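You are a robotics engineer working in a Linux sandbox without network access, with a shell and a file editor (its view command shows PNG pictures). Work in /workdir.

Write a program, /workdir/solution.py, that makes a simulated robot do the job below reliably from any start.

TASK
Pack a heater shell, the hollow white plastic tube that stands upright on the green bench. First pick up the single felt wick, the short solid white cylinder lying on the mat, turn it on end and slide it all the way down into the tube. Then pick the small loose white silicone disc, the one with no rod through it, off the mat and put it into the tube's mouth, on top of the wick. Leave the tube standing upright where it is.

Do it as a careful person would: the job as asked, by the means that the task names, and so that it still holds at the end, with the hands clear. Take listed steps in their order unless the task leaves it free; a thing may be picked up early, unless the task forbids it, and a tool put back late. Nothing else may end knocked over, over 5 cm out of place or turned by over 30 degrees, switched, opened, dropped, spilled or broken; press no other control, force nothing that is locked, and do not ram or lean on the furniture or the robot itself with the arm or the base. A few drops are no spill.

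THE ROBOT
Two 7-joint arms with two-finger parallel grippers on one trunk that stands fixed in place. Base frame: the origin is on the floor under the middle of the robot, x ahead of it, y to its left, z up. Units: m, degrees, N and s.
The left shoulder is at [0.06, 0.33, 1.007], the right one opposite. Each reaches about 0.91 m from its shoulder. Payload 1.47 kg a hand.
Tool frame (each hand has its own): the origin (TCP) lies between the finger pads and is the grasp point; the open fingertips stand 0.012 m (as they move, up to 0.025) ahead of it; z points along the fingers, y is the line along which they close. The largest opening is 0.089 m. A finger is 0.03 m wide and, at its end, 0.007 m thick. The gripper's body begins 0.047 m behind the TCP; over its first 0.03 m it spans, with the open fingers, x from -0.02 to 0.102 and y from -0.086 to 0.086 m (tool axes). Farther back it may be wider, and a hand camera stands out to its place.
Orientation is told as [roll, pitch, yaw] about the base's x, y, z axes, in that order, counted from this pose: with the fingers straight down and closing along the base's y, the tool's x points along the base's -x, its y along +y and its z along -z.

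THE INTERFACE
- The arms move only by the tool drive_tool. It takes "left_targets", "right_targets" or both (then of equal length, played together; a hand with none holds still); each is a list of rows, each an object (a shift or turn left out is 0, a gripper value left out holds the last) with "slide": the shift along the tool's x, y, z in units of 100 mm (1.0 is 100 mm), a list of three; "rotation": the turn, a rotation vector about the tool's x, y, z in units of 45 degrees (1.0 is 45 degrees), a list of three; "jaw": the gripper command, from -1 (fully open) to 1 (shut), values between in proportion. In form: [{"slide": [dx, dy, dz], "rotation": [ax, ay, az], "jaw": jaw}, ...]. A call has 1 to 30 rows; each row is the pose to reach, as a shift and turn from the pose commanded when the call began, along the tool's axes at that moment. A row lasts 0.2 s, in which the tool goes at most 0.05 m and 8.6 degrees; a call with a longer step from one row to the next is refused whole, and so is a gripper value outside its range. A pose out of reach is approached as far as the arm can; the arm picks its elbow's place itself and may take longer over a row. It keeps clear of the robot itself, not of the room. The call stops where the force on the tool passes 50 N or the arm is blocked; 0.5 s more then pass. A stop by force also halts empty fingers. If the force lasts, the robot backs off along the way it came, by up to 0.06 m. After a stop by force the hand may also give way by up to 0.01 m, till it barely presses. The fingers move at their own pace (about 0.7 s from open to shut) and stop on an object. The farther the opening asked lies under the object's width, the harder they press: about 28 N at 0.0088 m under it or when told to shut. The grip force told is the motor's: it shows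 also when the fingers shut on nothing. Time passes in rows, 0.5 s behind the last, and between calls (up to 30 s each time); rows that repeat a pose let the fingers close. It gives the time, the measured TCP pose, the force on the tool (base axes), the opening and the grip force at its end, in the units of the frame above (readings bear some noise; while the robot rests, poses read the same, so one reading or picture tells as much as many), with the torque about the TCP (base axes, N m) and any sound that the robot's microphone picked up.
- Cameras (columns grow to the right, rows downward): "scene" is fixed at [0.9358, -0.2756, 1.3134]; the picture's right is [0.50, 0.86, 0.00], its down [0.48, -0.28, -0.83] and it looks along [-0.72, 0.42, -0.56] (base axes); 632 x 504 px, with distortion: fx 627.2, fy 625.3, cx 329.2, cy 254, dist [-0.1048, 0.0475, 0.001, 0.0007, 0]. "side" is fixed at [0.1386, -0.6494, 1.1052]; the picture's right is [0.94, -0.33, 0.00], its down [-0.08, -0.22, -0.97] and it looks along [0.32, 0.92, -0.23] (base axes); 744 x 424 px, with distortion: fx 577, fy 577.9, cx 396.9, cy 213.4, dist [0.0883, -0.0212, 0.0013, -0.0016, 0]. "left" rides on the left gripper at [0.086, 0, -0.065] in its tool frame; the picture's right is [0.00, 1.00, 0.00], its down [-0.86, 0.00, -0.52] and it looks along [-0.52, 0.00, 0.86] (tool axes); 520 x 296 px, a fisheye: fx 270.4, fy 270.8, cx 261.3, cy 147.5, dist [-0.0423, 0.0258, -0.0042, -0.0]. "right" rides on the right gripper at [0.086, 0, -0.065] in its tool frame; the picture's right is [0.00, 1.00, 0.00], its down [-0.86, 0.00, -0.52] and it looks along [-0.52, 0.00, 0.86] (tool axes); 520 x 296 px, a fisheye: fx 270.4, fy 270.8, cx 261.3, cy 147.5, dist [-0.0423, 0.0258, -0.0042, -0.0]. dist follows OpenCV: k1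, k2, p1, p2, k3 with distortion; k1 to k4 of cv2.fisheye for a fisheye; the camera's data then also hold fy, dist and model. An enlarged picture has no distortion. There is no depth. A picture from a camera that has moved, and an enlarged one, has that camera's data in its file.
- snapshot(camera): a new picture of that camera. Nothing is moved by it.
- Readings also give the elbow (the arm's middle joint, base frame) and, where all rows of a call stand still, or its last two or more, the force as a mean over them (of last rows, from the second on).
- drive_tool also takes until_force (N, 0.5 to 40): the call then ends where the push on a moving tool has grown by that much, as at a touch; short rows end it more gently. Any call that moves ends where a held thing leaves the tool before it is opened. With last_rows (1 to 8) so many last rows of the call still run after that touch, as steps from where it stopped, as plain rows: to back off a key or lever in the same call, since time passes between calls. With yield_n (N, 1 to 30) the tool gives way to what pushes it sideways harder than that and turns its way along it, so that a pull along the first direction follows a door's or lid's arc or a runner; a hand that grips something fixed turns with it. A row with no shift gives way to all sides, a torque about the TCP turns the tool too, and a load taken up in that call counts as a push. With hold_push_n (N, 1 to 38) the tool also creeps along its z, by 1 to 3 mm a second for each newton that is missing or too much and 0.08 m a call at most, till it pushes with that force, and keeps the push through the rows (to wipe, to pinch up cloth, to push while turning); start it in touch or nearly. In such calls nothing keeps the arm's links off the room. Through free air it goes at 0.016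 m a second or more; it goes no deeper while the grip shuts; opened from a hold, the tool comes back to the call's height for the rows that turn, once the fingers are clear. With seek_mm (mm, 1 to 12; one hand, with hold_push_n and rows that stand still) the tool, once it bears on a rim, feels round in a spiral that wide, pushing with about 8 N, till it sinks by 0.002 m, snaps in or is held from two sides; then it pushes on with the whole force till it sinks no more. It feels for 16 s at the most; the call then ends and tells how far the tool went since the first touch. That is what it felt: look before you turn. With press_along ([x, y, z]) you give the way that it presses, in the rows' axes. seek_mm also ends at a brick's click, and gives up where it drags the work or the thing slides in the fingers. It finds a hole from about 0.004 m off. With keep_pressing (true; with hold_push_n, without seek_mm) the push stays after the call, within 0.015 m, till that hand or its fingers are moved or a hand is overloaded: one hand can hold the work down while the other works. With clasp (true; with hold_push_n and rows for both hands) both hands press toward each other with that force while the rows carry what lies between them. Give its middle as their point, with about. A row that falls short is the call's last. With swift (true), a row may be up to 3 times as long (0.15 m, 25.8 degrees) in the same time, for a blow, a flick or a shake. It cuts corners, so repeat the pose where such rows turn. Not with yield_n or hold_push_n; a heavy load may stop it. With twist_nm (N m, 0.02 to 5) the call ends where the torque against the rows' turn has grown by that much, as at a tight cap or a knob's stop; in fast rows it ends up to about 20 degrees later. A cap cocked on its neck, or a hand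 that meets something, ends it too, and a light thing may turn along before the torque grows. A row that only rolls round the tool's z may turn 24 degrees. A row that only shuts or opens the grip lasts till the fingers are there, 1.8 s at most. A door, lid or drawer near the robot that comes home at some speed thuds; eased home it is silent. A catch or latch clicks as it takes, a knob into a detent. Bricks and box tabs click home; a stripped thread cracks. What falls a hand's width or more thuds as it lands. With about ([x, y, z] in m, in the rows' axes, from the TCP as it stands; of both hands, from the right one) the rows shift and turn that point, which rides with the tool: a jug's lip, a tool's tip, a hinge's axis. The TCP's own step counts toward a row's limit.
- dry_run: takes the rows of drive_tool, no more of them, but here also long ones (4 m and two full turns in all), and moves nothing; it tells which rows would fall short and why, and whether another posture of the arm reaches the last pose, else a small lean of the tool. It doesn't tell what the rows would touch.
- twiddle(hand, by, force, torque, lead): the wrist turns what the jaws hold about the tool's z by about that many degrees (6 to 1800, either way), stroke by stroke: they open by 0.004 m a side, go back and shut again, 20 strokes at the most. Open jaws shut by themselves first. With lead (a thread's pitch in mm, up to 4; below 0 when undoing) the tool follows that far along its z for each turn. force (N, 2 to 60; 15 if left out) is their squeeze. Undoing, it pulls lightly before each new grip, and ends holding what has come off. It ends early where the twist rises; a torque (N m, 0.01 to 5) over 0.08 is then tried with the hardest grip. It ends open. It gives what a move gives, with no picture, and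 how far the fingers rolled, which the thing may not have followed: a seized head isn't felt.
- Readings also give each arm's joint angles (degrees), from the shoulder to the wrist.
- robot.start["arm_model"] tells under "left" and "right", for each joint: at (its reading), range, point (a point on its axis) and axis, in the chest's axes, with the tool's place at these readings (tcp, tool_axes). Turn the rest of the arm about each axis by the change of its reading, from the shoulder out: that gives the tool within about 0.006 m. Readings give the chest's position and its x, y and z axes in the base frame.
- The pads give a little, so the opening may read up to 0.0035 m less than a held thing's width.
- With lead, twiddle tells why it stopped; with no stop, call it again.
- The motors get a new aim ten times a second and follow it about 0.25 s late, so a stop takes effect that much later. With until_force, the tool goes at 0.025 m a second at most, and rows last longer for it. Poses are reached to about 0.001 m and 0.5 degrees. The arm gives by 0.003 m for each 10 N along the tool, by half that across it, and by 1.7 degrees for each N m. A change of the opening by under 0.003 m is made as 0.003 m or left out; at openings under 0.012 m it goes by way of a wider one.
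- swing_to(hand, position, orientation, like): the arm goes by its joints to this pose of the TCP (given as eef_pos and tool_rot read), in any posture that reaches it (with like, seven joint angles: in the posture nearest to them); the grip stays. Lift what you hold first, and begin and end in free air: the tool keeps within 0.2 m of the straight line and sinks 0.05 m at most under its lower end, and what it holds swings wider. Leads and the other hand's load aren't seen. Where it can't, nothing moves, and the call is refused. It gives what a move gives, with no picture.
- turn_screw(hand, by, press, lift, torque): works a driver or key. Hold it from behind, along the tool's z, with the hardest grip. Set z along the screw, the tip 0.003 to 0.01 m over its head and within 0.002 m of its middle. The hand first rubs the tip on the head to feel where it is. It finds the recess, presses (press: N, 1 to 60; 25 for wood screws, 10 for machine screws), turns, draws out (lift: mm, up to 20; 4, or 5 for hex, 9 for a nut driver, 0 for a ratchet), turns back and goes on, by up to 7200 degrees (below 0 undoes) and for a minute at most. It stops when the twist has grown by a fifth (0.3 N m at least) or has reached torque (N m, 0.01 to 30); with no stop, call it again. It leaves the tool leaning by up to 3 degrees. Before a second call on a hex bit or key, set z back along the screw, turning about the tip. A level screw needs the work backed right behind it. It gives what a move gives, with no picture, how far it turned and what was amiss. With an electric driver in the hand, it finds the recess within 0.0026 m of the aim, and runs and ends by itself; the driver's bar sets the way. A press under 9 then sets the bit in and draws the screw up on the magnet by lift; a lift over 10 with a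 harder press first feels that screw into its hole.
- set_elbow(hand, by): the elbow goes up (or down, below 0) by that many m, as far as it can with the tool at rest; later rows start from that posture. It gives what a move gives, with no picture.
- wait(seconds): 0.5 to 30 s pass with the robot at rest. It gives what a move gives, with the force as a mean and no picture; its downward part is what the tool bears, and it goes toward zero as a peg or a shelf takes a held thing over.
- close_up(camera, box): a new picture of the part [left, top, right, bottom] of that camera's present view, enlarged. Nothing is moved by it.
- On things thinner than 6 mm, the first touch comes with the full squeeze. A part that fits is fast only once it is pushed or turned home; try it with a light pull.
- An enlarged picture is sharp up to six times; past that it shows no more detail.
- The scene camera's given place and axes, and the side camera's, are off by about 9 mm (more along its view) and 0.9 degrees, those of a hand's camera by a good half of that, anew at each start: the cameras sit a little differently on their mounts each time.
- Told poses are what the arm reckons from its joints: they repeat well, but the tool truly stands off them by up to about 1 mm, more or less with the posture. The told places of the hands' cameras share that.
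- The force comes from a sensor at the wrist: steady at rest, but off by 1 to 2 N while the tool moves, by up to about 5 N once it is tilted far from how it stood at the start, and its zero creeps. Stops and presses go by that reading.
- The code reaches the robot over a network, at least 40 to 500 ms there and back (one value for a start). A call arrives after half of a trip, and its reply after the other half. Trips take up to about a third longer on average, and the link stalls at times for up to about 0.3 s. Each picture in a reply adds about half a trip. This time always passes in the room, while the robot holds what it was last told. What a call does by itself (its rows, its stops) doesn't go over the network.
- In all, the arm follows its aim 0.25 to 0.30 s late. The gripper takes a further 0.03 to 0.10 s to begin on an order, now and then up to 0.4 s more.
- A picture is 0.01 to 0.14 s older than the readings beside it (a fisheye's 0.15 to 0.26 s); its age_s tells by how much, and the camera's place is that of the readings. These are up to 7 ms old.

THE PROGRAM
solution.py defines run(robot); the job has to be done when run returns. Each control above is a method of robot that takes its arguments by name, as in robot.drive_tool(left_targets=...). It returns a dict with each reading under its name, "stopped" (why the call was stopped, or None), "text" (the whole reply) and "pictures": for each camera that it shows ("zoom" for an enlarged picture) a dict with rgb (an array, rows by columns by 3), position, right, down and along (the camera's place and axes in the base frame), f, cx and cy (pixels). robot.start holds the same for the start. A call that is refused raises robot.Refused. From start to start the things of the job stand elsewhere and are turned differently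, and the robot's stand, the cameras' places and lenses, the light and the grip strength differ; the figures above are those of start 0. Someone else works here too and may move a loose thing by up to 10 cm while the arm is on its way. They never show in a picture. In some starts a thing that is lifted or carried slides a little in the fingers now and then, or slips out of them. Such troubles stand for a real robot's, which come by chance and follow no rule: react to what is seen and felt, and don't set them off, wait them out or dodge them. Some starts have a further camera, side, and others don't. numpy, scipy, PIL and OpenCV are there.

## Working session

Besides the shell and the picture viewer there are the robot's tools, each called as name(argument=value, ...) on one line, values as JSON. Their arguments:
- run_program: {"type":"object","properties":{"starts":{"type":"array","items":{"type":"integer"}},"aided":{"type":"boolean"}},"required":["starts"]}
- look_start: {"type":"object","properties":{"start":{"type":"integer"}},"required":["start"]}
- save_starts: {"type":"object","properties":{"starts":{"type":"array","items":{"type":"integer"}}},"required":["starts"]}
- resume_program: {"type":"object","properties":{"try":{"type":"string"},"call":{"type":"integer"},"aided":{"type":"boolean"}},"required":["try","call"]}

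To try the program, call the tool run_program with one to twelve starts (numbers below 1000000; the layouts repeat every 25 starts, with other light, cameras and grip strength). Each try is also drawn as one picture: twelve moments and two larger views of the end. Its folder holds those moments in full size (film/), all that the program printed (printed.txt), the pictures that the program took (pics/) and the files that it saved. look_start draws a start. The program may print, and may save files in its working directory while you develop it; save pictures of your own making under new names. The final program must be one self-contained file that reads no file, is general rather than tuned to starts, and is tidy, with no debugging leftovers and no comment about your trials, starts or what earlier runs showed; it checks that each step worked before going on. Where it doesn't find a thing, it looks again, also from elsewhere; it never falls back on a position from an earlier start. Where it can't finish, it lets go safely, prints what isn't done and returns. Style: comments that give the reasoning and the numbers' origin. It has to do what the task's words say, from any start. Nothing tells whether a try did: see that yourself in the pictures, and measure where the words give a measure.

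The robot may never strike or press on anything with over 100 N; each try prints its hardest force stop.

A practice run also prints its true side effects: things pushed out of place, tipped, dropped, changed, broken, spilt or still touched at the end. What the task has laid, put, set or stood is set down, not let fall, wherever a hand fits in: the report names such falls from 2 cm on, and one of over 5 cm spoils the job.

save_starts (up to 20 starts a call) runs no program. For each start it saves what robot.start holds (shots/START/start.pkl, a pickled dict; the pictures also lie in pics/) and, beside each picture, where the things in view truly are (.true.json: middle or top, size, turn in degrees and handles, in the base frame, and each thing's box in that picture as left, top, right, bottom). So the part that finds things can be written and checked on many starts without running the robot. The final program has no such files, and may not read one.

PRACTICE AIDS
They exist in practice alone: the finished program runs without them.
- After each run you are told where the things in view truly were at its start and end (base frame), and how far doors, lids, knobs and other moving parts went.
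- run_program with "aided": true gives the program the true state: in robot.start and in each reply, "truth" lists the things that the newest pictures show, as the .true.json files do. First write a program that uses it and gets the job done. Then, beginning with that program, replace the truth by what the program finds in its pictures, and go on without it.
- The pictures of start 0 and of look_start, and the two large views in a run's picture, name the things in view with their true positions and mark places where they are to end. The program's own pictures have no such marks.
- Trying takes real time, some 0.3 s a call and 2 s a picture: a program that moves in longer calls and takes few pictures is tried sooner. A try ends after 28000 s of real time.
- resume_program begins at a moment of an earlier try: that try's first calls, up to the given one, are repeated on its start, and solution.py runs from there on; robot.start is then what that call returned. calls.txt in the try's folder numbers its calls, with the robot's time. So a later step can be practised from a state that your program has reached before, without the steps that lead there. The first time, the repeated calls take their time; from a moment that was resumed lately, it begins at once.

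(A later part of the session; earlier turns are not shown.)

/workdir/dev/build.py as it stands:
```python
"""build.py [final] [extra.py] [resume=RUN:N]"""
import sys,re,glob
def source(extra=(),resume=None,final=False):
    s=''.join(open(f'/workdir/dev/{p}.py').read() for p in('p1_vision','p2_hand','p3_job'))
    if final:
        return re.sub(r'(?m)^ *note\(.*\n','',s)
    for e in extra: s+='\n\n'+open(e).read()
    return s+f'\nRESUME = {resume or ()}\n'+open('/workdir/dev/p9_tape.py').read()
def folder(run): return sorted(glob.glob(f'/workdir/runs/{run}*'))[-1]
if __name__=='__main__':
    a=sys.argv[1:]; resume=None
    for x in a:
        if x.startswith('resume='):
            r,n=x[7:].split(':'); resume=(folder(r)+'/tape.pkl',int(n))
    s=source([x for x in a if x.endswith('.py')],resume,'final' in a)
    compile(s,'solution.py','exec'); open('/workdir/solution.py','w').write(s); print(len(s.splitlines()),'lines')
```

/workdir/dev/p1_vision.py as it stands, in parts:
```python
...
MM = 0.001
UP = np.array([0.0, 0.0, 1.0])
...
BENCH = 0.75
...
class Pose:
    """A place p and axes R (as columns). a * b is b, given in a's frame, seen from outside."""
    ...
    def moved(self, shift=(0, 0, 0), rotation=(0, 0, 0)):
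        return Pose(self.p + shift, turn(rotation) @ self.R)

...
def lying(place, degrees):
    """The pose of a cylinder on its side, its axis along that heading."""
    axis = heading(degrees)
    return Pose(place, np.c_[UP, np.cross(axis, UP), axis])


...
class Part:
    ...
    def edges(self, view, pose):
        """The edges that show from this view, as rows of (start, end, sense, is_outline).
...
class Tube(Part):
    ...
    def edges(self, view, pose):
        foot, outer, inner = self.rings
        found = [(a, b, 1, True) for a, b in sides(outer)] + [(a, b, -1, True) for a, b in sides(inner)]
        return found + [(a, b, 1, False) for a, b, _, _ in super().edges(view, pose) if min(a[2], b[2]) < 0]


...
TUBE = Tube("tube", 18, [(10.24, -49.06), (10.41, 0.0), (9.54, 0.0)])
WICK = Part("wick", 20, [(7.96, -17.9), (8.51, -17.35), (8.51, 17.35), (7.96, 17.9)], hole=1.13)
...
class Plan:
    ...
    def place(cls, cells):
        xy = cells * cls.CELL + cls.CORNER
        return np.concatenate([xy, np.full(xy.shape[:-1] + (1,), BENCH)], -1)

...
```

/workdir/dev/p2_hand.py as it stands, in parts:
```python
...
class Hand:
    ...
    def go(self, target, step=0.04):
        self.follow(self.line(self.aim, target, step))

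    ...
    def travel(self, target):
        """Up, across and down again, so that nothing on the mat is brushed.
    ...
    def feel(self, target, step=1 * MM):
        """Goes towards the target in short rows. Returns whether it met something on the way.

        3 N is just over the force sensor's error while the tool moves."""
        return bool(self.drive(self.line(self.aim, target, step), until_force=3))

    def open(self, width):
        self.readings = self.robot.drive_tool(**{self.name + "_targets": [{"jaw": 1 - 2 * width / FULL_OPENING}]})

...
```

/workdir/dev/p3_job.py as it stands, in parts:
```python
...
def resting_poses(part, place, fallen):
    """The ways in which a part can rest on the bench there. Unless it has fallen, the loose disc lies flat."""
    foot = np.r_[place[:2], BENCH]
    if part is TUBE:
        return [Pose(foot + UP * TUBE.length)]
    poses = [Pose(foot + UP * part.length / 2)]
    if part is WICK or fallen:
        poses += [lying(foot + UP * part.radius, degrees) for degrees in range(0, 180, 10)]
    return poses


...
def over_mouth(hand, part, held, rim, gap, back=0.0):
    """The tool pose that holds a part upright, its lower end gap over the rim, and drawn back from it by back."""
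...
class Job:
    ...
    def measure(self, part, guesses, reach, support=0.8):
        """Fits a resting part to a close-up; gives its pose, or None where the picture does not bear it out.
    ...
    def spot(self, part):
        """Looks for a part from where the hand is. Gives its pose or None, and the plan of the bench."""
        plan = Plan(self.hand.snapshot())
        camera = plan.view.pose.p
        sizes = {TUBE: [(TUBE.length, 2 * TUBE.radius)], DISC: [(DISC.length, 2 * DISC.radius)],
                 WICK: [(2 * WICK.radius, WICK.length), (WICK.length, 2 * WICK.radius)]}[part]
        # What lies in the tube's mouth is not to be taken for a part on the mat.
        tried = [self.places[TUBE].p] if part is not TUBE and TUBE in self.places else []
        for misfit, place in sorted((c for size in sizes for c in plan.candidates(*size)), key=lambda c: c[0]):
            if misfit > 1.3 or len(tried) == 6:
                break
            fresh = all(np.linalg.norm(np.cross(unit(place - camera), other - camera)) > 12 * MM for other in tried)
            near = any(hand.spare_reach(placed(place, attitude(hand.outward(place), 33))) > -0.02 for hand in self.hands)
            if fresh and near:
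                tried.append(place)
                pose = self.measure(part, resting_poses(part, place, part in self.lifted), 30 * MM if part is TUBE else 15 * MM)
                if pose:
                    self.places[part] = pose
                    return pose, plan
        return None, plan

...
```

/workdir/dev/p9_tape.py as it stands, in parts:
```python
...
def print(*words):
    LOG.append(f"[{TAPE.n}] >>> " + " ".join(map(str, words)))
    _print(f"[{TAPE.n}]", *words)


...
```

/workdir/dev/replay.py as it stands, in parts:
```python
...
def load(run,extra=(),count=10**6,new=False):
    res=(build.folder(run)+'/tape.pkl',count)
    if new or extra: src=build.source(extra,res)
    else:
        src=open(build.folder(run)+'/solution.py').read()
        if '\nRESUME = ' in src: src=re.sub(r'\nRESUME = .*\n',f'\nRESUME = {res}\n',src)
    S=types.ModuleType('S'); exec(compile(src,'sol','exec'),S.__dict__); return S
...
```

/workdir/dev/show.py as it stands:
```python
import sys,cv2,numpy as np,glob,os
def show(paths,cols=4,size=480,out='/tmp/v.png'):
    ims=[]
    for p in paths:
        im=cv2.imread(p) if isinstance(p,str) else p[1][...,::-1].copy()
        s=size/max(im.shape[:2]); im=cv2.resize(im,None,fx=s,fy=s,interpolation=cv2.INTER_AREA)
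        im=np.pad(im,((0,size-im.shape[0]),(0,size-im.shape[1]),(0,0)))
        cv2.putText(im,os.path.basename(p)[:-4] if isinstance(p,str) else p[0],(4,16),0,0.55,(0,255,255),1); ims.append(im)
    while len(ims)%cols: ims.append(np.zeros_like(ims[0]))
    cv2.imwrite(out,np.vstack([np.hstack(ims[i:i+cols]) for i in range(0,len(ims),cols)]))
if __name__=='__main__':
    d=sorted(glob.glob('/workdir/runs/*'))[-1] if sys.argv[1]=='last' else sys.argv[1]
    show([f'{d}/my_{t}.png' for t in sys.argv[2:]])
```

```bash
cd /workdir; head -32 runs/026_start120/log.txt; ls shots | tr '\n' ' '; ls shots/0 shots/0/pics; cat shots/0/pics/*right*.true.json | head -c 1500
```

```text
[9] measure tube [470.42, 53.17, 769.59] [-0.02, 0.0, 1.0] 0.28
[10] measure tube [579.03, 84.35, 798.26] [-0.0, -0.0, 1.0] 0.8
[11] measure tube [313.62, 104.37, 812.78] [-0.01, -0.01, 1.0] 0.18
[15] measure tube [466.97, 55.51, 763.08] [-0.02, 0.01, 1.0] 0.26
[16] measure tube [579.48, 83.96, 798.68] [-0.0, -0.0, 1.0] 0.35
[17] measure tube [663.02, -235.1, 765.47] [0.03, -0.04, 1.0] 0.28
[21] measure tube [578.13, 84.6, 750.02] [0.02, 0.0, 1.0] 0.35
[31] measure tube [472.95, 60.27, 777.92] [-0.0, -0.01, 1.0] 0.21
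[32] measure tube [576.22, 88.88, 798.34] [0.01, -0.01, 1.0] 0.97
[36] measure wick [469.08, 54.5, 756.92] [-0.71, 0.71, -0.0] 1.0
[43] measure tube [578.29, 83.41, 799.96] [-0.0, 0.0, 1.0] 0.95
[46] measure tube [578.22, 85.88, 799.65] [0.0, 0.0, 1.0] 0.99
[49] measure tube [579.88, 84.49, 799.69] [0.0, -0.0, 1.0] 0.98
[52] measure tube [580.19, 84.67, 799.75] [0.0, -0.0, 1.0] 0.99
[55] measure tube [580.15, 84.58, 800.09] [0.0, 0.01, 1.0] 0.99
[55] calibrated 5 [1.26, -1.97, -1.03] [0.01, -0.3, -0.12] [580.14, 84.58, 800.04] 0.83
[61] measure wick [473.96, 49.7, 758.35] [-0.7, 0.71, 0.0] 0.99
[61] grip right [-45.25, -7.0] 2.57
[65] measure wick [474.36, 49.04, 758.79] [-0.7, 0.71, -0.0] 1.0
[68] floor 0.06
[71] measure wick [474.41, 48.75, 758.75] [-0.7, 0.71, -0.0] 0.9
[71] misjudged [0.0, 0.0, -0.18]
[73] settle [0.41, -0.27, -0.08]
[74] gripped 13.2 5.5
[74] held [-19.62, 0.0, 21.56] 82.8
[79] in hand [-19.64, 0.1, 21.53] 82.98 0.9 0.78 0.59
[80] rim [-0.07, 0.42, -0.17] 0.95 part at [6.42, -100.29, 18.57]
[84] in hand [-19.32, 0.11, 21.3] 82.9 0.9 0.78 0.54
[85] rim [0.24, -0.42, 0.32] 0.97 part at [-0.3, 0.14, 11.89]
[87] settle [-0.04, 0.04, 0.19]
[88] in hand [-19.28, 0.13, 21.24] 82.92 0.95 0.78 0.54
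[92] in hand [-19.07, 0.41, 21.02] 83.01 0.75 0.78 0.53
0 1 10 11 12 13 14 15 16 17 18 19 2 20 21 22 23 24 25 26 27 28 29 3 30 31 32 33 34 35 36 37 38 39 4 5 6 7 8 9 shots/0:
pics
start.pkl

shots/0/pics:
000_left.json
000_left.png
000_left.true.json
000_right.json
000_right.png
000_right.true.json
000_scene.json
000_scene.png
000_scene.true.json
000_side.json
000_side.png
000_side.true.json
{"time_s": 0.0, "things": [{"name": "fibre wick", "centre": [0.474, 0.05, 0.758], "size": [0.017, 0.017, 0.036], "yaw": 45.0, "tilt": 90, "foot_top_z": [0.749, 0.768], "box": [339, 109, 361, 130]}, {"name": "first shell bore", "top": [0.58, 0.085, 0.752], "size": [0.019, 0.019], "yaw": -45.0}, {"name": "silicone disc", "centre": [0.454, -0.065, 0.753], "size": [0.018, 0.018, 0.005], "yaw": -70.0, "tilt": 0, "foot_top_z": [0.75, 0.755]}, {"name": "plastic shell", "centre": [0.58, 0.085, 0.775], "size": [0.021, 0.02, 0.05], "yaw": -45.0, "tilt": 0, "foot_top_z": [0.75, 0.8], "box": [352, 164, 370, 188]}, {"name": "sleeve tub lid", "centre": [0.672, 0.247, 0.798], "size": [0.098, 0.098, 0.01], "yaw": -44.0, "tilt": 0, "foot_top_z": [0.793, 0.803], "box": [390, 186, 444, 236]}, {"name": "sleeve tub", "centre": [0.672, 0.247, 0.775], "size": [0.09, 0.09, 0.05], "yaw": -44.0, "tilt": 0, "foot_top_z": [0.75, 0.8], "box": [389, 178, 427, 212]}, {"name": "plastic shell", "centre": [0.704, 0.486, 0.869], "size": [0.021, 0.02, 0.05], "yaw": 45.0, "tilt": 90, "foot_top_z": [0.859, 0.879], "box": [483, 219, 503, 239]}]}
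```

View /workdir/runs/026_start119/film.png

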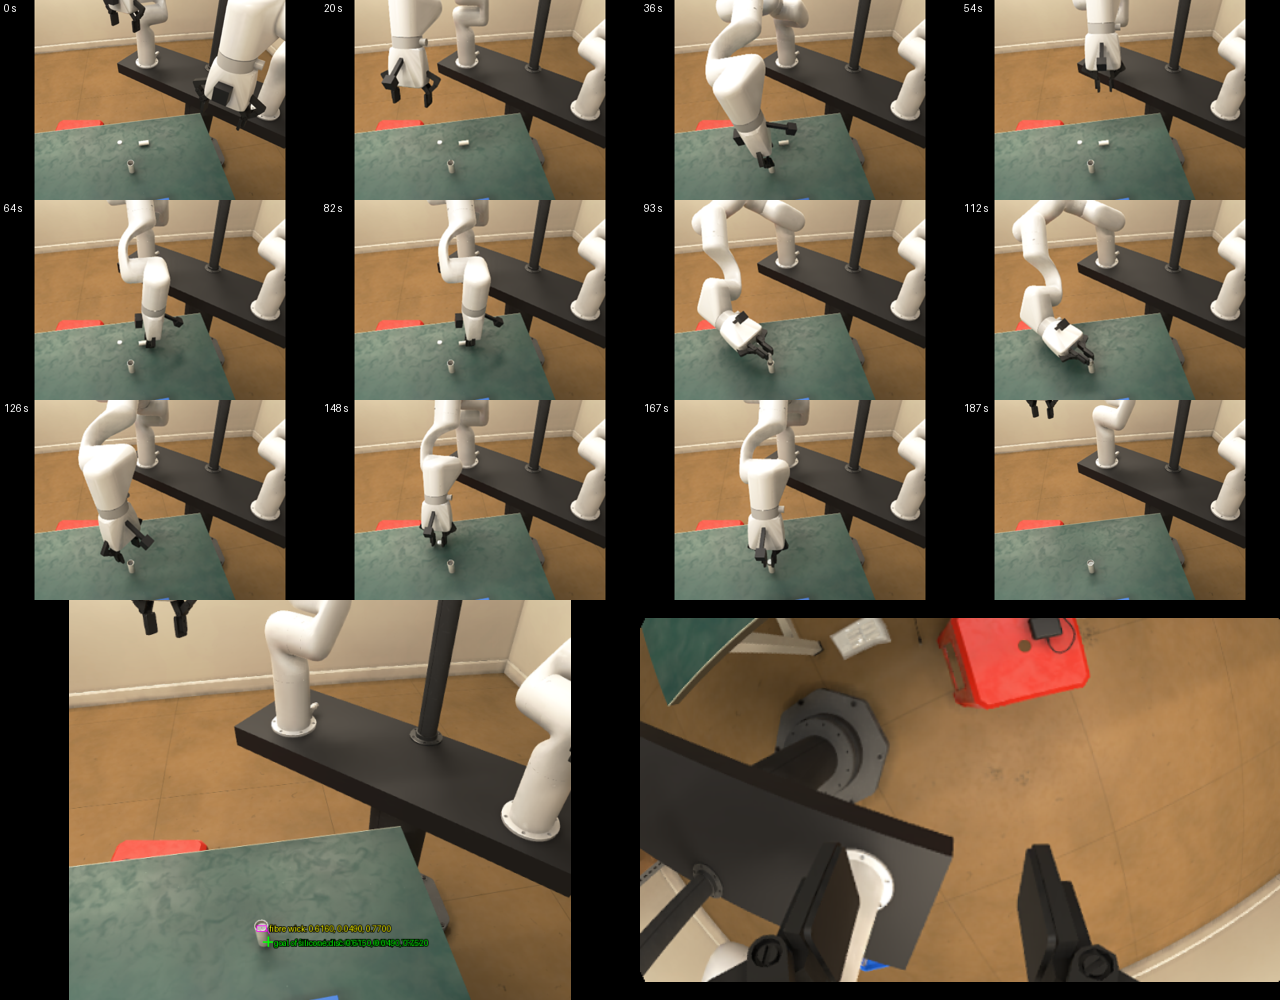

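```bash
cd /workdir; cat dev/pics.py; cat dev/replay.py; python3 dev/pics.py 026_start120 8 10 14 16 20 21 32
```

```text
"""pics.py RUN n1 n2 ... | from-to : the raw pictures of those calls."""
import sys,pickle; sys.path.insert(0,'/workdir/dev')
import build,cv2
from show import show
tape=pickle.load(open(build.folder(sys.argv[1])+'/tape.pkl','rb')); ims=[]
for a in sys.argv[2:]:
    lo,hi=(a.split('-')*2)[:2]
    for n in range(int(lo),min(int(hi)+1,len(tape))):
        for k,p in (tape[n][2].get('pictures') or {}).items(): ims.append((f'{n} {k}',cv2.imdecode(p['rgb'],1)))
show(ims,min(4,len(ims)) if len(ims)<=12 else 6,480 if len(ims)<=12 else 320)
"""replay.py RUN [from] [to] [new] [refit]: replays a tape with the run's own program (new: the current one), drawing every fit.
refit: the recorded fits are done again by the current code."""
import sys,types,pickle,re,io,contextlib; sys.path.insert(0,'/workdir/dev')
import build,numpy as np,cv2
from show import show
def load(run,extra=(),count=10**6,new=False):
    res=(build.folder(run)+'/tape.pkl',count)
    if new or extra: src=build.source(extra,res)
    else:
        src=open(build.folder(run)+'/solution.py').read()
        if '\nRESUME = ' in src: src=re.sub(r'\nRESUME = .*\n',f'\nRESUME = {res}\n',src)
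    S=types.ModuleType('S'); exec(compile(src,'sol','exec'),S.__dict__); return S
def draw(S,fit,crop=True):
    view=fit.view; im=np.ascontiguousarray(view.rgb.astype(np.uint8)); m=S.Marks(view,fit.part,S.squashed(fit.pose,fit.way,fit.share))
    off,con,*more=S.nearest_edges(view,fit.smooth,m,2.5); hid=~view.shows(m.pixels); blown=more[0] if more else 0*hid
    for p,o,c,h,b in zip(m.pixels,off,con,hid,blown):
        cv2.circle(im,tuple(int(x) for x in np.round(p*16)),18,(0,0,255) if h else (255,160,0) if b else (0,255,0) if abs(o-fit.swell)<0.9 and c>4 else (255,0,0),-1,cv2.LINE_AA,4)
    if crop:
        lo,hi=m.pixels.min(0),m.pixels.max(0); c=(lo+hi)/2; h=(hi-lo).max()/2+35
        x0,y0=np.maximum(c-h,0).astype(int); im=im[y0:int(c[1]+h),x0:int(c[0]+h)]
    return im if im.size else np.zeros((10,10,3),np.uint8)
def replay(run,extra=(),quiet=False,new=False):
    S=load(run,extra,new=new); fits=[]; init=S.Fit.__init__
    def hooked(self,*a,**k):
        init(self,*a,**k); self.args=(a,k); self.n=S.TAPE.n; fits.append((S.TAPE.n,self))
    S.Fit.__init__=hooked
    if quiet: S.note=lambda *a:None
    try:
        with contextlib.redirect_stdout(io.StringIO() if quiet else sys.stdout): S.run(None)
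    except S.TapeEnd: pass
    except Exception:
        import traceback; traceback.print_exc(limit=-3)
    return S,fits
def refit(N,f,part=None,**more):
    a,k=f.args; v=N.View(f.view.picture,N.Pose(f.view.pose.p,f.view.pose.R)); v.hidden=f.view.hidden; v.lowest=getattr(f.view,'lowest',-np.inf)
    a=[N.Pose(x.p,x.R) if hasattr(x,'R') else x for x in a[2:]]
    return N.Fit(v,getattr(N,part or ('SUNK_WICK' if f.part.name=='wick' and f.part.radius<0.008 else f.part.name.upper())),*a,**{**k,**more})
if __name__=='__main__':
    a=[x for x in sys.argv[1:] if not x.endswith('.py') and x not in('new','refit')]
    S,fits=replay(a[0],[x for x in sys.argv[1:] if x.endswith('.py')],quiet='new' not in sys.argv,new='new' in sys.argv)
    lo,hi=(int(a[1]) if len(a)>1 else 0),(int(a[2]) if len(a)>2 else 10**6)
    last={n:f for n,f in fits if lo<=n<=hi}
    if 'refit' in sys.argv:
        S=load(a[0],new=True)
        for n,f in last.items():
            g=last[n]=refit(S,f); d=(g.pose.p-f.pose.p)*1000; s=S.unit(f.pose.p-f.view.pose.p)
            print(n,f.part.name,f'{f.support:.2f}->{g.support:.2f}',d.round(2),'along sight',round(d@s,2),'axis',round(S.angle_between(f.pose.axis,g.pose.axis),2),'share',round(g.share,3),'swell',round(g.swell,2))
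    ims=[(f'{n} {f.part.name} {f.support:.2f}',draw(S,f)) for n,f in last.items()]
    if ims: show(ims,4 if len(ims)<=12 else 6,440 if len(ims)<=12 else 320)
```

View /tmp/v.png

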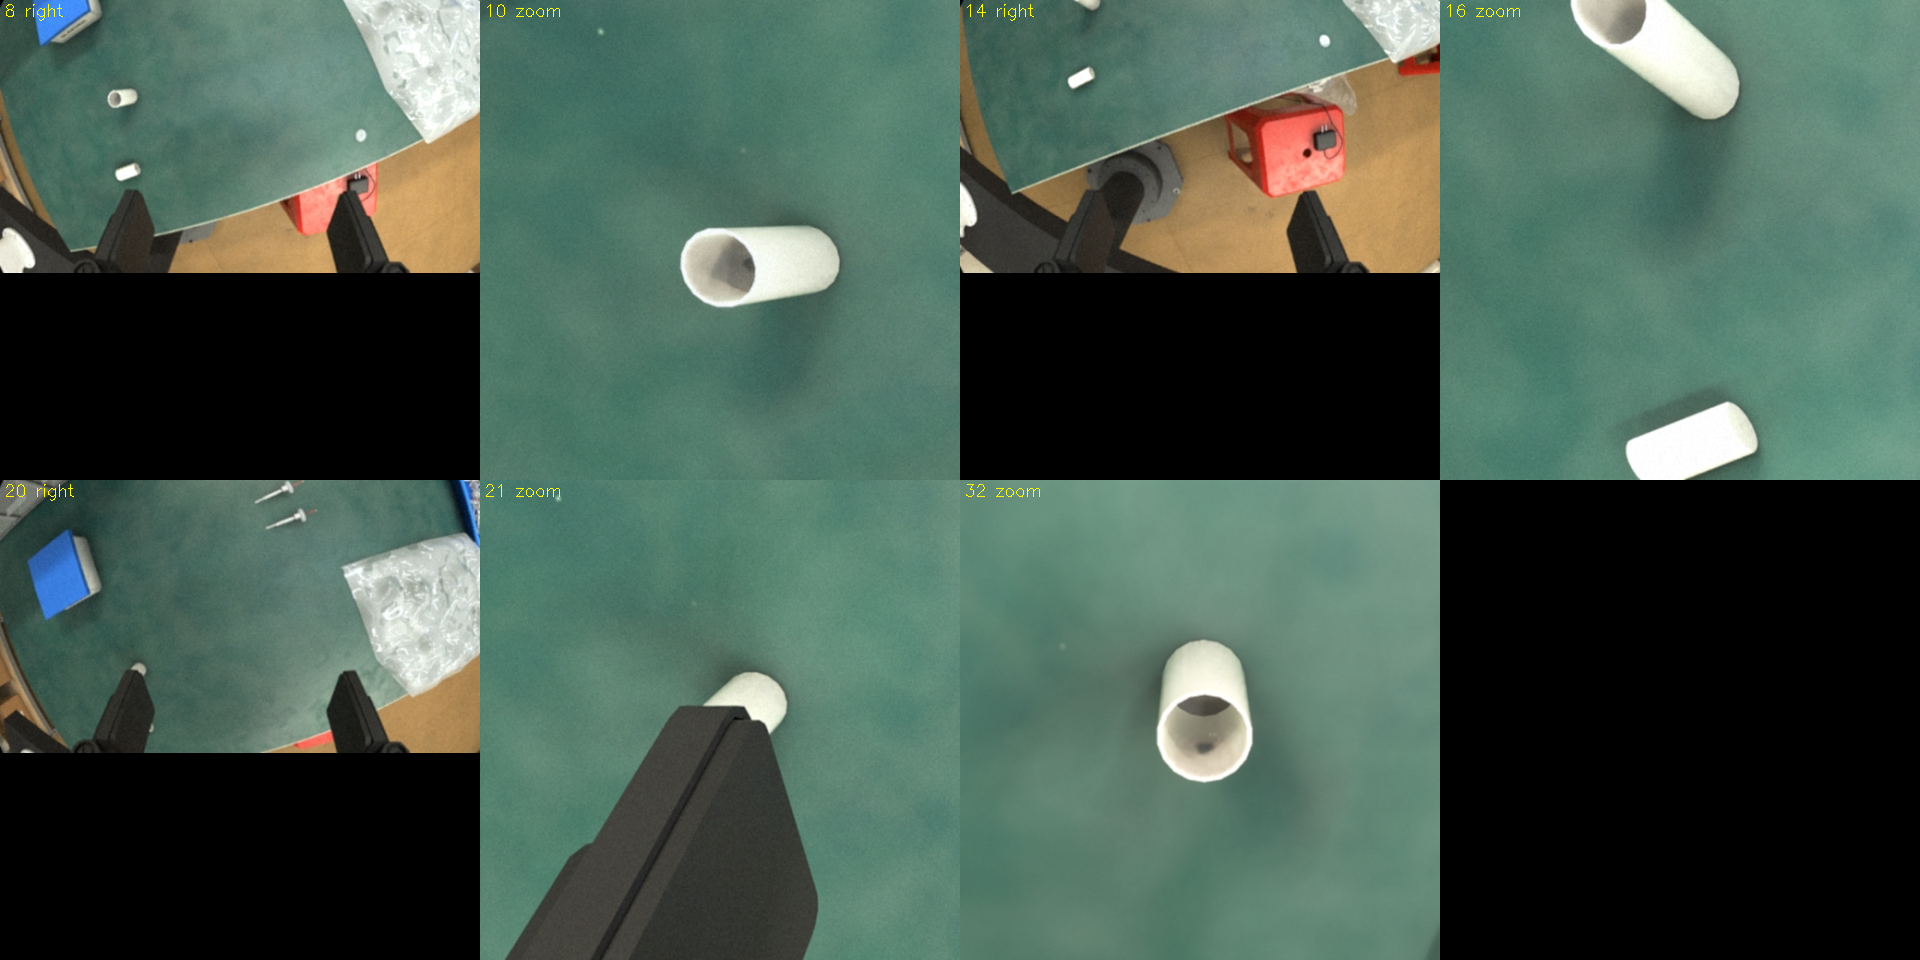

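```bash
cd /workdir; cat > /tmp/st.py <<'E'
import glob,re,json,numpy as np,collections
def truth(s):
    T={}
    for f in glob.glob(f'/workdir/shots/{s%25}/pics/*.true.json'):
        for t in json.load(open(f))['things']:
            if 'centre' in t: T.setdefault(t['name'],set()).add(tuple(t['centre']))
    return T
rows=collections.defaultdict(list)
for d in sorted(glob.glob('/workdir/runs/0*')):
    n=int(d.split('/')[-1][:3]); s=int(d.split('start')[1])
    if n not in (12,13,14,26): continue
    T=truth(s); name={'tube':'plastic shell','wick':'fibre wick','disc':'silicone disc'}
    for l in open(d+'/log.txt'):
        m=re.match(r'\[(\d+)\] measure (\w+) (\[.*?\]) (\[.*?\]) ([\d.]+)',l)
        if m:
            p=np.array(json.loads(m[3]))/1000; dist=min(np.linalg.norm(p[:2]-np.array(c)[:2]) for c in T[name[m[2]]])
            rows[m[2],dist<0.025].append((float(m[5]),n,s,int(m[1]),round(dist*1000)))
for k,v in rows.items():
    v.sort(reverse=not k[1]); print(k,len(v),v[:14])
E
python3 /tmp/st.py
```

```text
Traceback (most recent call last):
  File "/tmp/st.py", line 16, in <module>
    p=np.array(json.loads(m[3]))/1000; dist=min(np.linalg.norm(p[:2]-np.array(c)[:2]) for c in T[name[m[2]]])
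                                                                                               ~^^^^^^^^^^^^
KeyError: 'silicone disc'
```

```bash
cd /workdir; sed -i 's/for c in T\[name\[m\[2\]\]\])/for c in T.get(name[m[2]],[(9,9)]))/' /tmp/st.py; python3 /tmp/st.py
```

```text
('tube', np.False_) 40 [(0.4, 13, 66, 13, 56), (0.32, 13, 64, 10, 142), (0.32, 12, 60, 9, 103), (0.3, 14, 56, 9, 123), (0.29, 14, 67, 10, 126), (0.28, 26, 142, 10, 126), (0.28, 26, 120, 17, 331), (0.28, 26, 120, 9, 114), (0.28, 26, 100, 9, 122), (0.28, 13, 66, 24, 190), (0.27, 14, 62, 9, 122), (0.27, 14, 54, 9, 121), (0.26, 26, 120, 15, 117), (0.26, 14, 59, 9, 104)]
('tube', np.True_) 276 [(0.35, 26, 120, 16, 1), (0.35, 26, 120, 21, 2), (0.39, 13, 66, 21, 4), (0.61, 13, 66, 10, 8), (0.8, 26, 120, 10, 1), (0.86, 26, 100, 10, 3), (0.86, 26, 123, 10, 3), (0.88, 14, 54, 10, 5), (0.9, 12, 55, 9, 6), (0.92, 12, 42, 10, 6), (0.92, 14, 56, 10, 1), (0.92, 26, 119, 10, 13), (0.92, 26, 123, 18, 3), (0.93, 13, 64, 11, 6)]
('wick', np.True_) 122 [(0.46, 12, 55, 15, 1), (0.66, 26, 113, 39, 3), (0.82, 13, 66, 74, 0), (0.83, 12, 55, 51, 1), (0.83, 13, 58, 46, 0), (0.83, 13, 67, 42, 1), (0.83, 14, 67, 44, 2), (0.83, 26, 113, 60, 1), (0.84, 12, 42, 43, 1), (0.84, 13, 65, 46, 1), (0.85, 26, 100, 46, 1), (0.85, 26, 118, 46, 1), (0.85, 26, 122, 46, 1), (0.85, 26, 123, 46, 0)]
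('disc', np.False_) 134 [(1.0, 26, 163, 107, 12371), (1.0, 26, 163, 101, 12371), (1.0, 26, 163, 97, 12372), (1.0, 26, 163, 91, 12372), (1.0, 26, 163, 79, 12371), (1.0, 26, 142, 137, 12097), (1.0, 26, 142, 131, 12097), (1.0, 26, 142, 127, 12096), (1.0, 26, 142, 102, 12096), (1.0, 26, 136, 96, 12446), (1.0, 26, 136, 86, 12446), (1.0, 26, 136, 80, 12446), (1.0, 26, 124, 93, 12210), (1.0, 26, 124, 87, 12210)]
('wick', np.False_) 4 [(0.96, 26, 113, 13, 265), (0.91, 26, 163, 13, 260), (0.54, 12, 55, 13, 117), (0.42, 12, 55, 14, 187)]
('disc', np.True_) 8 [(0.99, 14, 54, 95, 1), (0.99, 14, 54, 101, 1), (1.0, 14, 54, 85, 2), (1.0, 14, 54, 91, 2), (1.0, 26, 100, 86, 1), (1.0, 26, 100, 92, 1), (1.0, 26, 100, 96, 0), (1.0, 26, 100, 102, 0)]
```

```bash
cd /workdir; mkdir -p dev/old6; cp dev/p[123]*.py dev/old6/; python3 - <<'E'
p='/workdir/dev/p3_job.py'; s=open(p).read()
def rep(a,b):
    global s
    assert s.count(a)==1,a
    s=s.replace(a,b)
rep('''    """The ways in which a part can rest on the bench there. Unless it has fallen, the loose disc lies flat."""
    foot = np.r_[place[:2], BENCH]
    if part is TUBE:
        return [Pose(foot + UP * TUBE.length)]
    poses = [Pose(foot + UP * part.length / 2)]
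    if part is WICK or fallen:
        poses += [lying(foot + UP * part.radius, degrees) for degrees in range(0, 180, 10)]
    return poses
''','''    """The ways in which a part can rest on the bench there: the wick on its side, the disc flat; after a fall, both ways."""
    foot = np.r_[place[:2], BENCH]
    if part is TUBE:
        return [Pose(foot + UP * TUBE.length)]
    on_end = [Pose(foot + UP * part.length / 2)]
    on_side = [lying(foot + UP * part.radius, degrees) for degrees in range(0, 180, 10)]
    return on_end + on_side if fallen else on_side if part is WICK else on_end
''')
rep('''                pose = self.measure(part, resting_poses(part, place, part in self.lifted), 30 * MM if part is TUBE else 15 * MM)
''','''                pose = self.measure(part, resting_poses(part, place, part in self.lifted), reach, support)
''')
rep('''        # What lies in the tube's mouth is not''','''        # At a slant the tube's blob tells its place poorly, and the far side of its rim is white on white.
        # Nothing else shares over 0.4 of its edges.
        reach, support = (30 * MM, 0.6) if part is TUBE else (15 * MM, 0.8)
        # What lies in the tube's mouth is not''')
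open(p,'w').write(s)
E
cat > dev/x5.py <<'E'
# test only: injected mishaps
import zlib
_insert = Job.insert
_done = set()
def insert(self, part):
    hand = self.hand
    if part not in _done:
        _done.add(part)
        if part is WICK:
            if MISHAP == "low":
                hand.open(0.04)
            elif MISHAP in ("high", "stand"):
                foot = self.places[WICK].p
                gap = 0.068 if MISHAP == "high" else 0.001
                hand.travel(over_mouth(hand, part, self.held, np.r_[foot[:2], BENCH], max(gap, 0.04)))
                if MISHAP == "stand":
                    hand.feel(over_mouth(hand, part, self.held, np.r_[foot[:2], BENCH], 0.0), step=2 * MM)
                    hand.open(0.04)
                    hand.go(hand.aim.moved(UP * 0.05), step=0.01)
                else:
                    hand.go(over_mouth(hand, part, self.held, np.r_[foot[:2], BENCH], gap))
                    hand.open(0.04)
        if MISHAP == "tube":
            self.places[TUBE] = self.places[TUBE].moved([0.04, -0.06, 0] if part is WICK else [-0.05, 0.03, 0])
    _insert(self, part)
Job.insert = insert
E
cp dev/x5.py /tmp/x.py; echo 'MISHAP="stand"' >> /tmp/x.py; python3 dev/build.py /tmp/x.py
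```

```text
1180 lines
```

run_program(starts=[1,13])

```text
start 1: the program ran to its end; ended at 217 s after 178 calls; force stops 0; side effects: none; picture: runs/027_start1/film.png
truly, at the start (base frame, m): fibre wick middle [0.509, 0.014, 0.758], turned 45.0 degrees; first shell bore top [0.615, 0.05, 0.752], turned -45.0 degrees; plastic shell middle [0.615, 0.05, 0.775], turned -45.0 degrees
truly, at the end (base frame, m): fibre wick middle [0.616, 0.049, 0.77], turned 173.0 degrees; first shell bore top [0.615, 0.05, 0.752], turned -45.0 degrees; silicone disc middle [0.615, 0.05, 0.791], turned -9.0 degrees; top left small parts cabinet drawer middle [0.77, 0.482, 0.984], slid to 0.0 (shut 0.0, open 0.125)
truly, parts that move: top left small parts cabinet drawer slides from 0 (shut) to 125 (open) mm: 0 at the start, 0 to 0 on the way, 0 at the end; middle third small parts cabinet drawer slides from 0 (shut) to 125 (open) mm: 0 at the start, 0 to 0 on the way, 0 at the end; middle right small parts cabinet drawer slides from 0 (shut) to 125 (open) mm: 0 at the start, 0 to 0 on the way, 0 at the end; bottom third small parts cabinet drawer slides from 0 (shut) to 125 (open) mm: 0 at the start, 0 to 0 on the way, 0 at the end; middle second small parts cabinet drawer slides from 0 (shut) to 125 (open) mm: 0 at the start, 0 to 0 on the way, 0 at the end; top third small parts cabinet drawer slides from 0 (shut) to 125 (open) mm: 0 at the start, 0 to 0 on the way, 0 at the end; bottom second small parts cabinet drawer slides from 0 (shut) to 125 (open) mm: 0 at the start, 0 to 0 on the way, 0 at the end; bottom right small parts cabinet drawer slides from 0 (shut) to 125 (open) mm: 0 at the start, 0 to 0 on the way, 0 at the end
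[59] While packing the wick: the wick has slipped out
[177] Done: the wick is at the bottom of the tube and the disc lies on it.

start 13: the program ran to its end; ended at 233 s after 193 calls; force stops 0; side effects: none; picture: runs/027_start13/film.png
truly, at the start (base frame, m): fibre wick middle [0.438, 0.014, 0.758], turned 45.0 degrees; first shell bore top [0.544, 0.05, 0.752], turned -45.0 degrees; sleeve tub lid middle [0.637, 0.212, 0.798], turned -44.0 degrees; plastic shell middle [0.544, 0.05, 0.775], turned -45.0 degrees; sleeve tub middle [0.637, 0.212, 0.775], turned -44.0 degrees; plastic shell middle [0.669, 0.451, 0.869], turned 45.0 degrees; top left small parts cabinet drawer middle [0.7, 0.482, 0.984], slid to 0.0 (shut 0.0, open 0.125); top second small parts cabinet drawer middle [0.768, 0.413, 0.984], slid to 0.0 (shut 0.0, open 0.125); plastic shell middle [0.69, 0.472, 0.869], turned 49.0 degrees; middle left small parts cabinet drawer middle [0.7, 0.482, 0.887], slid to 0.0 (shut 0.0, open 0.125); middle second small parts cabinet drawer middle [0.768, 0.413, 0.887], slid to 0.0 (shut 0.0, open 0.125)
truly, at the end (base frame, m): fibre wick middle [0.544, 0.05, 0.77], turned 172.0 degrees; first shell bore top [0.544, 0.05, 0.752], turned -45.0 degrees; silicone disc middle [0.544, 0.05, 0.791], turned 23.0 degrees; top left small parts cabinet drawer middle [0.7, 0.482, 0.984], slid to 0.0 (shut 0.0, open 0.125); plastic shell middle [0.669, 0.451, 0.869], turned 45.0 degrees; plastic shell middle [0.69, 0.472, 0.869], turned 49.0 degrees; middle left small parts cabinet drawer middle [0.7, 0.482, 0.887], slid to 0.0 (shut 0.0, open 0.125); top second small parts cabinet drawer middle [0.768, 0.413, 0.984], slid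 to 0.0 (shut 0.0, open 0.125)
truly, parts that move: top left small parts cabinet drawer slides from 0 (shut) to 125 (open) mm: 0 at the start, 0 to 0 on the way, 0 at the end; top second small parts cabinet drawer slides from 0 (shut) to 125 (open) mm: 0 at the start, 0 to 0 on the way, 0 at the end; middle left small parts cabinet drawer slides from 0 (shut) to 125 (open) mm: 0 at the start, 0 to 0 on the way, 0 at the end; middle second small parts cabinet drawer slides from 0 (shut) to 125 (open) mm: 0 at the start, 0 to 0 on the way, 0 at the end; middle third small parts cabinet drawer slides from 0 (shut) to 125 (open) mm: 0 at the start, 0 to 0 on the way, 0 at the end; bottom third small parts cabinet drawer slides from 0 (shut) to 125 (open) mm: 0 at the start, 0 to 0 on the way, 0 at the end
[62] While packing the wick: the wick has slipped out
[192] Done: the wick is at the bottom of the tube and the disc lies on it.
```

```bash
cd /workdir; sed -n '/slipped/,/seated wick/p' runs/027_start1/log.txt; sed -n '/slipped/,/seated wick/p' runs/027_start13/log.txt; cp dev/x5.py /tmp/x.py; echo 'MISHAP="high"' >> /tmp/x.py; python3 dev/build.py /tmp/x.py
```

```text
[59] >>> While packing the wick: the wick has slipped out
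[64] measure tube [615.24, 50.15, 799.72] [-0.0, 0.0, 1.0] 0.98
[65] seated wick [0.02, -0.03, 0.13] 0.42 0.05
[62] >>> While packing the wick: the wick has slipped out
[67] measure tube [544.37, 49.57, 799.85] [0.0, 0.0, 1.0] 0.97
[68] seated wick [0.2, -0.07, 0.59] 2.48 0.0
1180 lines
```

run_program(starts=[2,17,23])

```text
start 2: the program ran to its end; ended at 241 s after 184 calls; force stops 0; side effects: none; picture: runs/028_start2/film.png
truly, at the start (base frame, m): fibre wick middle [0.509, -0.056, 0.758], turned 45.0 degrees; first shell bore top [0.615, -0.021, 0.752], turned -45.0 degrees; plastic shell middle [0.615, -0.021, 0.775], turned -45.0 degrees; sleeve tub lid middle [0.707, 0.141, 0.798], turned -44.0 degrees; sleeve tub middle [0.707, 0.141, 0.775], turned -44.0 degrees; plastic shell middle [0.739, 0.38, 0.869], turned 45.0 degrees; top left small parts cabinet drawer middle [0.77, 0.411, 0.984], slid to 0.0 (shut 0.0, open 0.125); plastic shell middle [0.761, 0.401, 0.869], turned 49.0 degrees; middle left small parts cabinet drawer middle [0.77, 0.411, 0.887], slid to 0.0 (shut 0.0, open 0.125); top second small parts cabinet drawer middle [0.839, 0.342, 0.984], slid to 0.0 (shut 0.0, open 0.125)
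truly, at the end (base frame, m): fibre wick middle [0.615, -0.022, 0.77], turned -108.0 degrees; first shell bore top [0.615, -0.021, 0.752], turned -45.0 degrees; silicone disc middle [0.615, -0.021, 0.791], turned 14.0 degrees; top left small parts cabinet drawer middle [0.77, 0.411, 0.984], slid to 0.0 (shut 0.0, open 0.125)
truly, parts that move: top left small parts cabinet drawer slides from 0 (shut) to 125 (open) mm: 0 at the start, 0 to 0 on the way, 0 at the end; middle left small parts cabinet drawer slides from 0 (shut) to 125 (open) mm: 0 at the start, 0 to 0 on the way, 0 at the end; top second small parts cabinet drawer slides from 0 (shut) to 125 (open) mm: 0 at the start, 0 to 0 on the way, 0 at the end; middle third small parts cabinet drawer slides from 0 (shut) to 125 (open) mm: 0 at the start, 0 to 0 on the way, 0 at the end; middle right small parts cabinet drawer slides from 0 (shut) to 125 (open) mm: 0 at the start, 0 to 0 on the way, 0 at the end; bottom third small parts cabinet drawer slides from 0 (shut) to 125 (open) mm: 0 at the start, 0 to 0 on the way, 0 at the end; middle second small parts cabinet drawer slides from 0 (shut) to 125 (open) mm: 0 at the start, 0 to 0 on the way, 0 at the end; top third small parts cabinet drawer slides from 0 (shut) to 125 (open) mm: 0 at the start, 0 to 0 on the way, 0 at the end
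[56] While packing the wick: the wick has slipped out
[183] Done: the wick is at the bottom of the tube and the disc lies on it.

start 17: the program ran to its end; ended at 297 s after 203 calls; force stops 0; side effects: none; picture: runs/028_start17/film.png
truly, at the start (base frame, m): fibre wick middle [0.509, 0.085, 0.758], turned 45.0 degrees; first shell bore top [0.615, 0.12, 0.752], turned -45.0 degrees; sleeve tub lid middle [0.707, 0.282, 0.798], turned -44.0 degrees; plastic shell middle [0.615, 0.12, 0.775], turned -45.0 degrees; sleeve tub middle [0.707, 0.282, 0.775], turned -44.0 degrees; plastic shell middle [0.74, 0.521, 0.869], turned 45.0 degrees; top left small parts cabinet drawer middle [0.771, 0.552, 0.984], slid to 0.0 (shut 0.0, open 0.125); plastic shell middle [0.761, 0.542, 0.869], turned 49.0 degrees; top second small parts cabinet drawer middle [0.839, 0.483, 0.984], slid to 0.0 (shut 0.0, open 0.125); middle left small parts cabinet drawer middle [0.771, 0.552, 0.887], slid to 0.0 (shut 0.0, open 0.125)
truly, at the end (base frame, m): fibre wick middle [0.616, 0.12, 0.77], turned 170.0 degrees; first shell bore top [0.615, 0.12, 0.752], turned -45.0 degrees; silicone disc middle [0.615, 0.12, 0.791], turned -96.0 degrees
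truly, parts that move: top left small parts cabinet drawer slides from 0 (shut) to 125 (open) mm: 0 at the start, 0 to 0 on the way, 0 at the end; top second small parts cabinet drawer slides from 0 (shut) to 125 (open) mm: 0 at the start, 0 to 0 on the way, 0 at the end; middle left small parts cabinet drawer slides from 0 (shut) to 125 (open) mm: 0 at the start, 0 to 0 on the way, 0 at the end; middle third small parts cabinet drawer slides from 0 (shut) to 125 (open) mm: 0 at the start, 0 to 0 on the way, 0 at the end; bottom third small parts cabinet drawer slides from 0 (shut) to 125 (open) mm: 0 at the start, 0 to 0 on the way, 0 at the end; middle right small parts cabinet drawer slides from 0 (shut) to 125 (open) mm: 0 at the start, 0 to 0 on the way, 0 at the end; middle second small parts cabinet drawer slides from 0 (shut) to 125 (open) mm: 0 at the start, 0 to 0 on the way, 0 at the end; bottom right small parts cabinet drawer slides from 0 (shut) to 125 (open) mm: 0 at the start, 0 to 0 on the way, 0 at the end
[53] While packing the wick: the wick has slipped out
[202] Done: the wick is at the bottom of the tube and the disc lies on it.

start 23: the program ran to its end; ended at 280 s after 188 calls; force stops 0; side effects: none; picture: runs/028_start23/film.png
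truly, at the start (base frame, m): fibre wick middle [0.474, -0.021, 0.758], turned 45.0 degrees; first shell bore top [0.58, 0.014, 0.752], turned -45.0 degrees; plastic shell middle [0.58, 0.014, 0.775], turned -45.0 degrees; sleeve tub lid middle [0.672, 0.176, 0.798], turned -44.0 degrees
truly, at the end (base frame, m): fibre wick middle [0.579, 0.015, 0.77], turned -82.0 degrees; first shell bore top [0.58, 0.014, 0.752], turned -45.0 degrees; silicone disc middle [0.58, 0.014, 0.791], turned 15.0 degrees; top left small parts cabinet drawer middle [0.735, 0.446, 0.984], slid to 0.0 (shut 0.0, open 0.125); plastic shell middle [0.704, 0.415, 0.869], turned 45.0 degrees; middle left small parts cabinet drawer middle [0.735, 0.446, 0.887], slid to 0.0 (shut 0.0, open 0.125)
truly, parts that move: top left small parts cabinet drawer slides from 0 (shut) to 125 (open) mm: 0 at the start, 0 to 0 on the way, 0 at the end; middle left small parts cabinet drawer slides from 0 (shut) to 125 (open) mm: 0 at the start, 0 to 0 on the way, 0 at the end; middle third small parts cabinet drawer slides from 0 (shut) to 125 (open) mm: 0 at the start, 0 to 0 on the way, 0 at the end; middle second small parts cabinet drawer slides from 0 (shut) to 125 (open) mm: 0 at the start, 0 to 0 on the way, 0 at the end; bottom third small parts cabinet drawer slides from 0 (shut) to 125 (open) mm: 0 at the start, 0 to 0 on the way, 0 at the end; top third small parts cabinet drawer slides from 0 (shut) to 125 (open) mm: 0 at the start, 0 to 0 on the way, 0 at the end; middle right small parts cabinet drawer slides from 0 (shut) to 125 (open) mm: 0 at the start, 0 to 0 on the way, 0 at the end; bottom right small parts cabinet drawer slides from 0 (shut) to 125 (open) mm: 0 at the start,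 0 to 0 on the way, 0 at the end
[56] While packing the wick: the wick has slipped out
[187] Done: the wick is at the bottom of the tube and the disc lies on it.
```

```bash
cd /workdir; for d in runs/027_start1 runs/028_*; do echo "== $d"; awk '/slipped/{f=1} f{print} /entered/{if(f)exit}' $d/log.txt | grep -vE "settle|floor|misjudged|rim|in hand"; done;  cp dev/x5.py /tmp/x.py; echo 'MISHAP="tube"' >> /tmp/x.py; python3 dev/build.py /tmp/x.py
```

```text
== runs/027_start1
[59] >>> While packing the wick: the wick has slipped out
[64] measure tube [615.24, 50.15, 799.72] [-0.0, 0.0, 1.0] 0.98
[65] seated wick [0.02, -0.03, 0.13] 0.42 0.05
[69] measure tube [615.34, 49.96, 799.39] [0.0, 0.0, 1.0] 0.99
[70] seated wick [0.15, -0.28, 0.37] 2.99 0.09
[74] measure tube [615.09, 50.1, 799.42] [0.0, -0.0, 1.0] 0.97
[75] seated wick [0.12, 0.13, -0.45] 1.79 0.2
[79] measure tube [615.24, 50.31, 799.75] [-0.0, 0.0, 1.0] 0.98
[80] seated wick [-0.09, 0.02, 0.0] 0.96 0.0
[84] measure wick [509.53, 13.02, 768.72] [-0.0, 0.0, 1.0] 1.0
[90] measure wick [509.31, 13.17, 768.44] [0.0, 0.0, 1.0] 1.0
[90] grip right [40.0, 20.0] 0.08
[94] measure wick [509.41, 13.5, 768.41] [0.0, 0.0, 1.0] 0.99
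[97] measure wick [509.59, 13.84, 768.28] [0.0, 0.0, 1.0] 0.96
[102] gripped 13.3 5.9
[102] held [-11.74, 0.0, 30.31] 20.0
[121] entered 21.87 of 22.65 False off 0.59 [0.0, -0.2, 0.2]
== runs/028_start17
[53] >>> While packing the wick: the wick has slipped out
[58] measure tube [614.9, 120.75, 799.91] [0.0, -0.0, 1.0] 0.98
[59] seated wick [0.22, -0.13, 1.18] 2.41 0.0
[63] measure tube [615.07, 120.61, 800.0] [0.0, -0.0, 1.0] 1.0
[64] seated wick [-0.18, -0.14, 1.18] 2.7 0.13
[68] measure tube [614.98, 120.67, 799.72] [0.0, -0.0, 1.0] 0.98
[69] seated wick [-0.13, 0.07, 0.28] 3.0 0.05
[73] measure tube [614.78, 120.93, 799.86] [0.0, 0.0, 1.0] 0.98
[74] seated wick [0.12, -0.1, 1.25] 1.57 0.0
[78] measure wick [509.49, 85.17, 768.62] [0.0, -0.0, 1.0] 1.0
[84] measure wick [509.9, 85.13, 768.68] [-0.0, 0.0, 1.0] 1.0
[84] grip right [40.0, 20.0] 0.08
[88] measure wick [510.31, 85.01, 769.05] [0.0, 0.0, 1.0] 0.96
[91] measure wick [510.11, 85.01, 768.59] [0.0, 0.0, 1.0] 0.87
[94] gripped 13.1 7.1
[94] held [-11.59, -0.0, 30.58] 20.0
[117] entered 17.17 of 21.93 False off 3.23 [-0.3, -0.3, 0.6]
== runs/028_start2
[56] >>> While packing the wick: the wick has slipped out
[61] measure tube [615.57, -20.79, 800.61] [0.0, 0.0, 1.0] 1.0
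[62] seated wick [0.06, -0.05, 0.45] 0.8 0.05
[66] measure tube [615.35, -20.75, 800.68] [0.0, 0.0, 1.0] 1.0
[67] seated wick [-0.01, -0.09, 0.2] 0.95 0.0
[71] measure tube [615.51, -20.87, 800.4] [0.0, -0.0, 1.0] 1.0
[72] seated wick [0.14, 0.15, -0.04] 2.21 0.21
[76] measure tube [615.53, -20.9, 800.92] [0.0, 0.0, 1.0] 1.0
[77] seated wick [0.03, -0.06, 0.28] 0.97 0.0
[81] measure wick [539.58, -57.64, 757.68] [1.0, -0.03, 0.02] 0.92
[87] measure wick [538.94, -57.6, 758.19] [1.0, -0.03, -0.0] 0.96
[87] grip right [-1.71, -7.0] 10.11
[91] measure wick [540.03, -57.6, 759.11] [1.0, -0.03, -0.0] 1.0
[97] measure wick [539.86, -57.51, 759.04] [1.0, -0.03, 0.0] 0.92
[100] gripped 13.7 6.4
[100] held [-19.65, 0.0, 21.59] 83.0
[125] entered 21.3 of 22.32 False off 1.44 [0.5, 0.4, 0.0]
== runs/028_start23
[56] >>> While packing the wick: the wick has slipped out
[61] measure tube [579.18, 14.65, 799.89] [0.0, -0.0, 1.0] 1.0
[62] seated wick [-0.18, -0.18, 1.68] 2.39 0.0
[66] measure tube [579.64, 14.58, 800.03] [0.0, -0.0, 1.0] 0.99
[67] seated wick [-0.04, -0.24, 1.15] 3.17 0.0
[71] measure tube [579.48, 14.95, 799.89] [0.0, -0.0, 1.0] 0.98
[72] seated wick [-0.09, 0.19, 0.96] 3.17 0.05
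[76] measure tube [579.45, 14.7, 799.81] [0.0, 0.0, 1.0] 1.0
[77] seated wick [-0.01, -0.12, 0.73] 1.46 0.05
[81] measure wick [500.91, -14.49, 757.82] [0.9, 0.44, 0.0] 0.99
[87] measure wick [500.56, -14.95, 758.37] [0.9, 0.44, 0.0] 1.0
[87] grip right [26.14, -7.0] 9.47
[91] measure wick [501.15, -15.03, 758.89] [0.9, 0.44, 0.0] 0.91
[97] measure wick [500.43, -15.07, 758.39] [0.9, 0.44, -0.0] 0.61
[106] gripped 13.2 5.6
[106] held [-19.67, 0.0, 21.49] 83.0
[128] entered 20.64 of 21.59 False off 0.67 [1.3, -0.7, 0.9]
1180 lines
```

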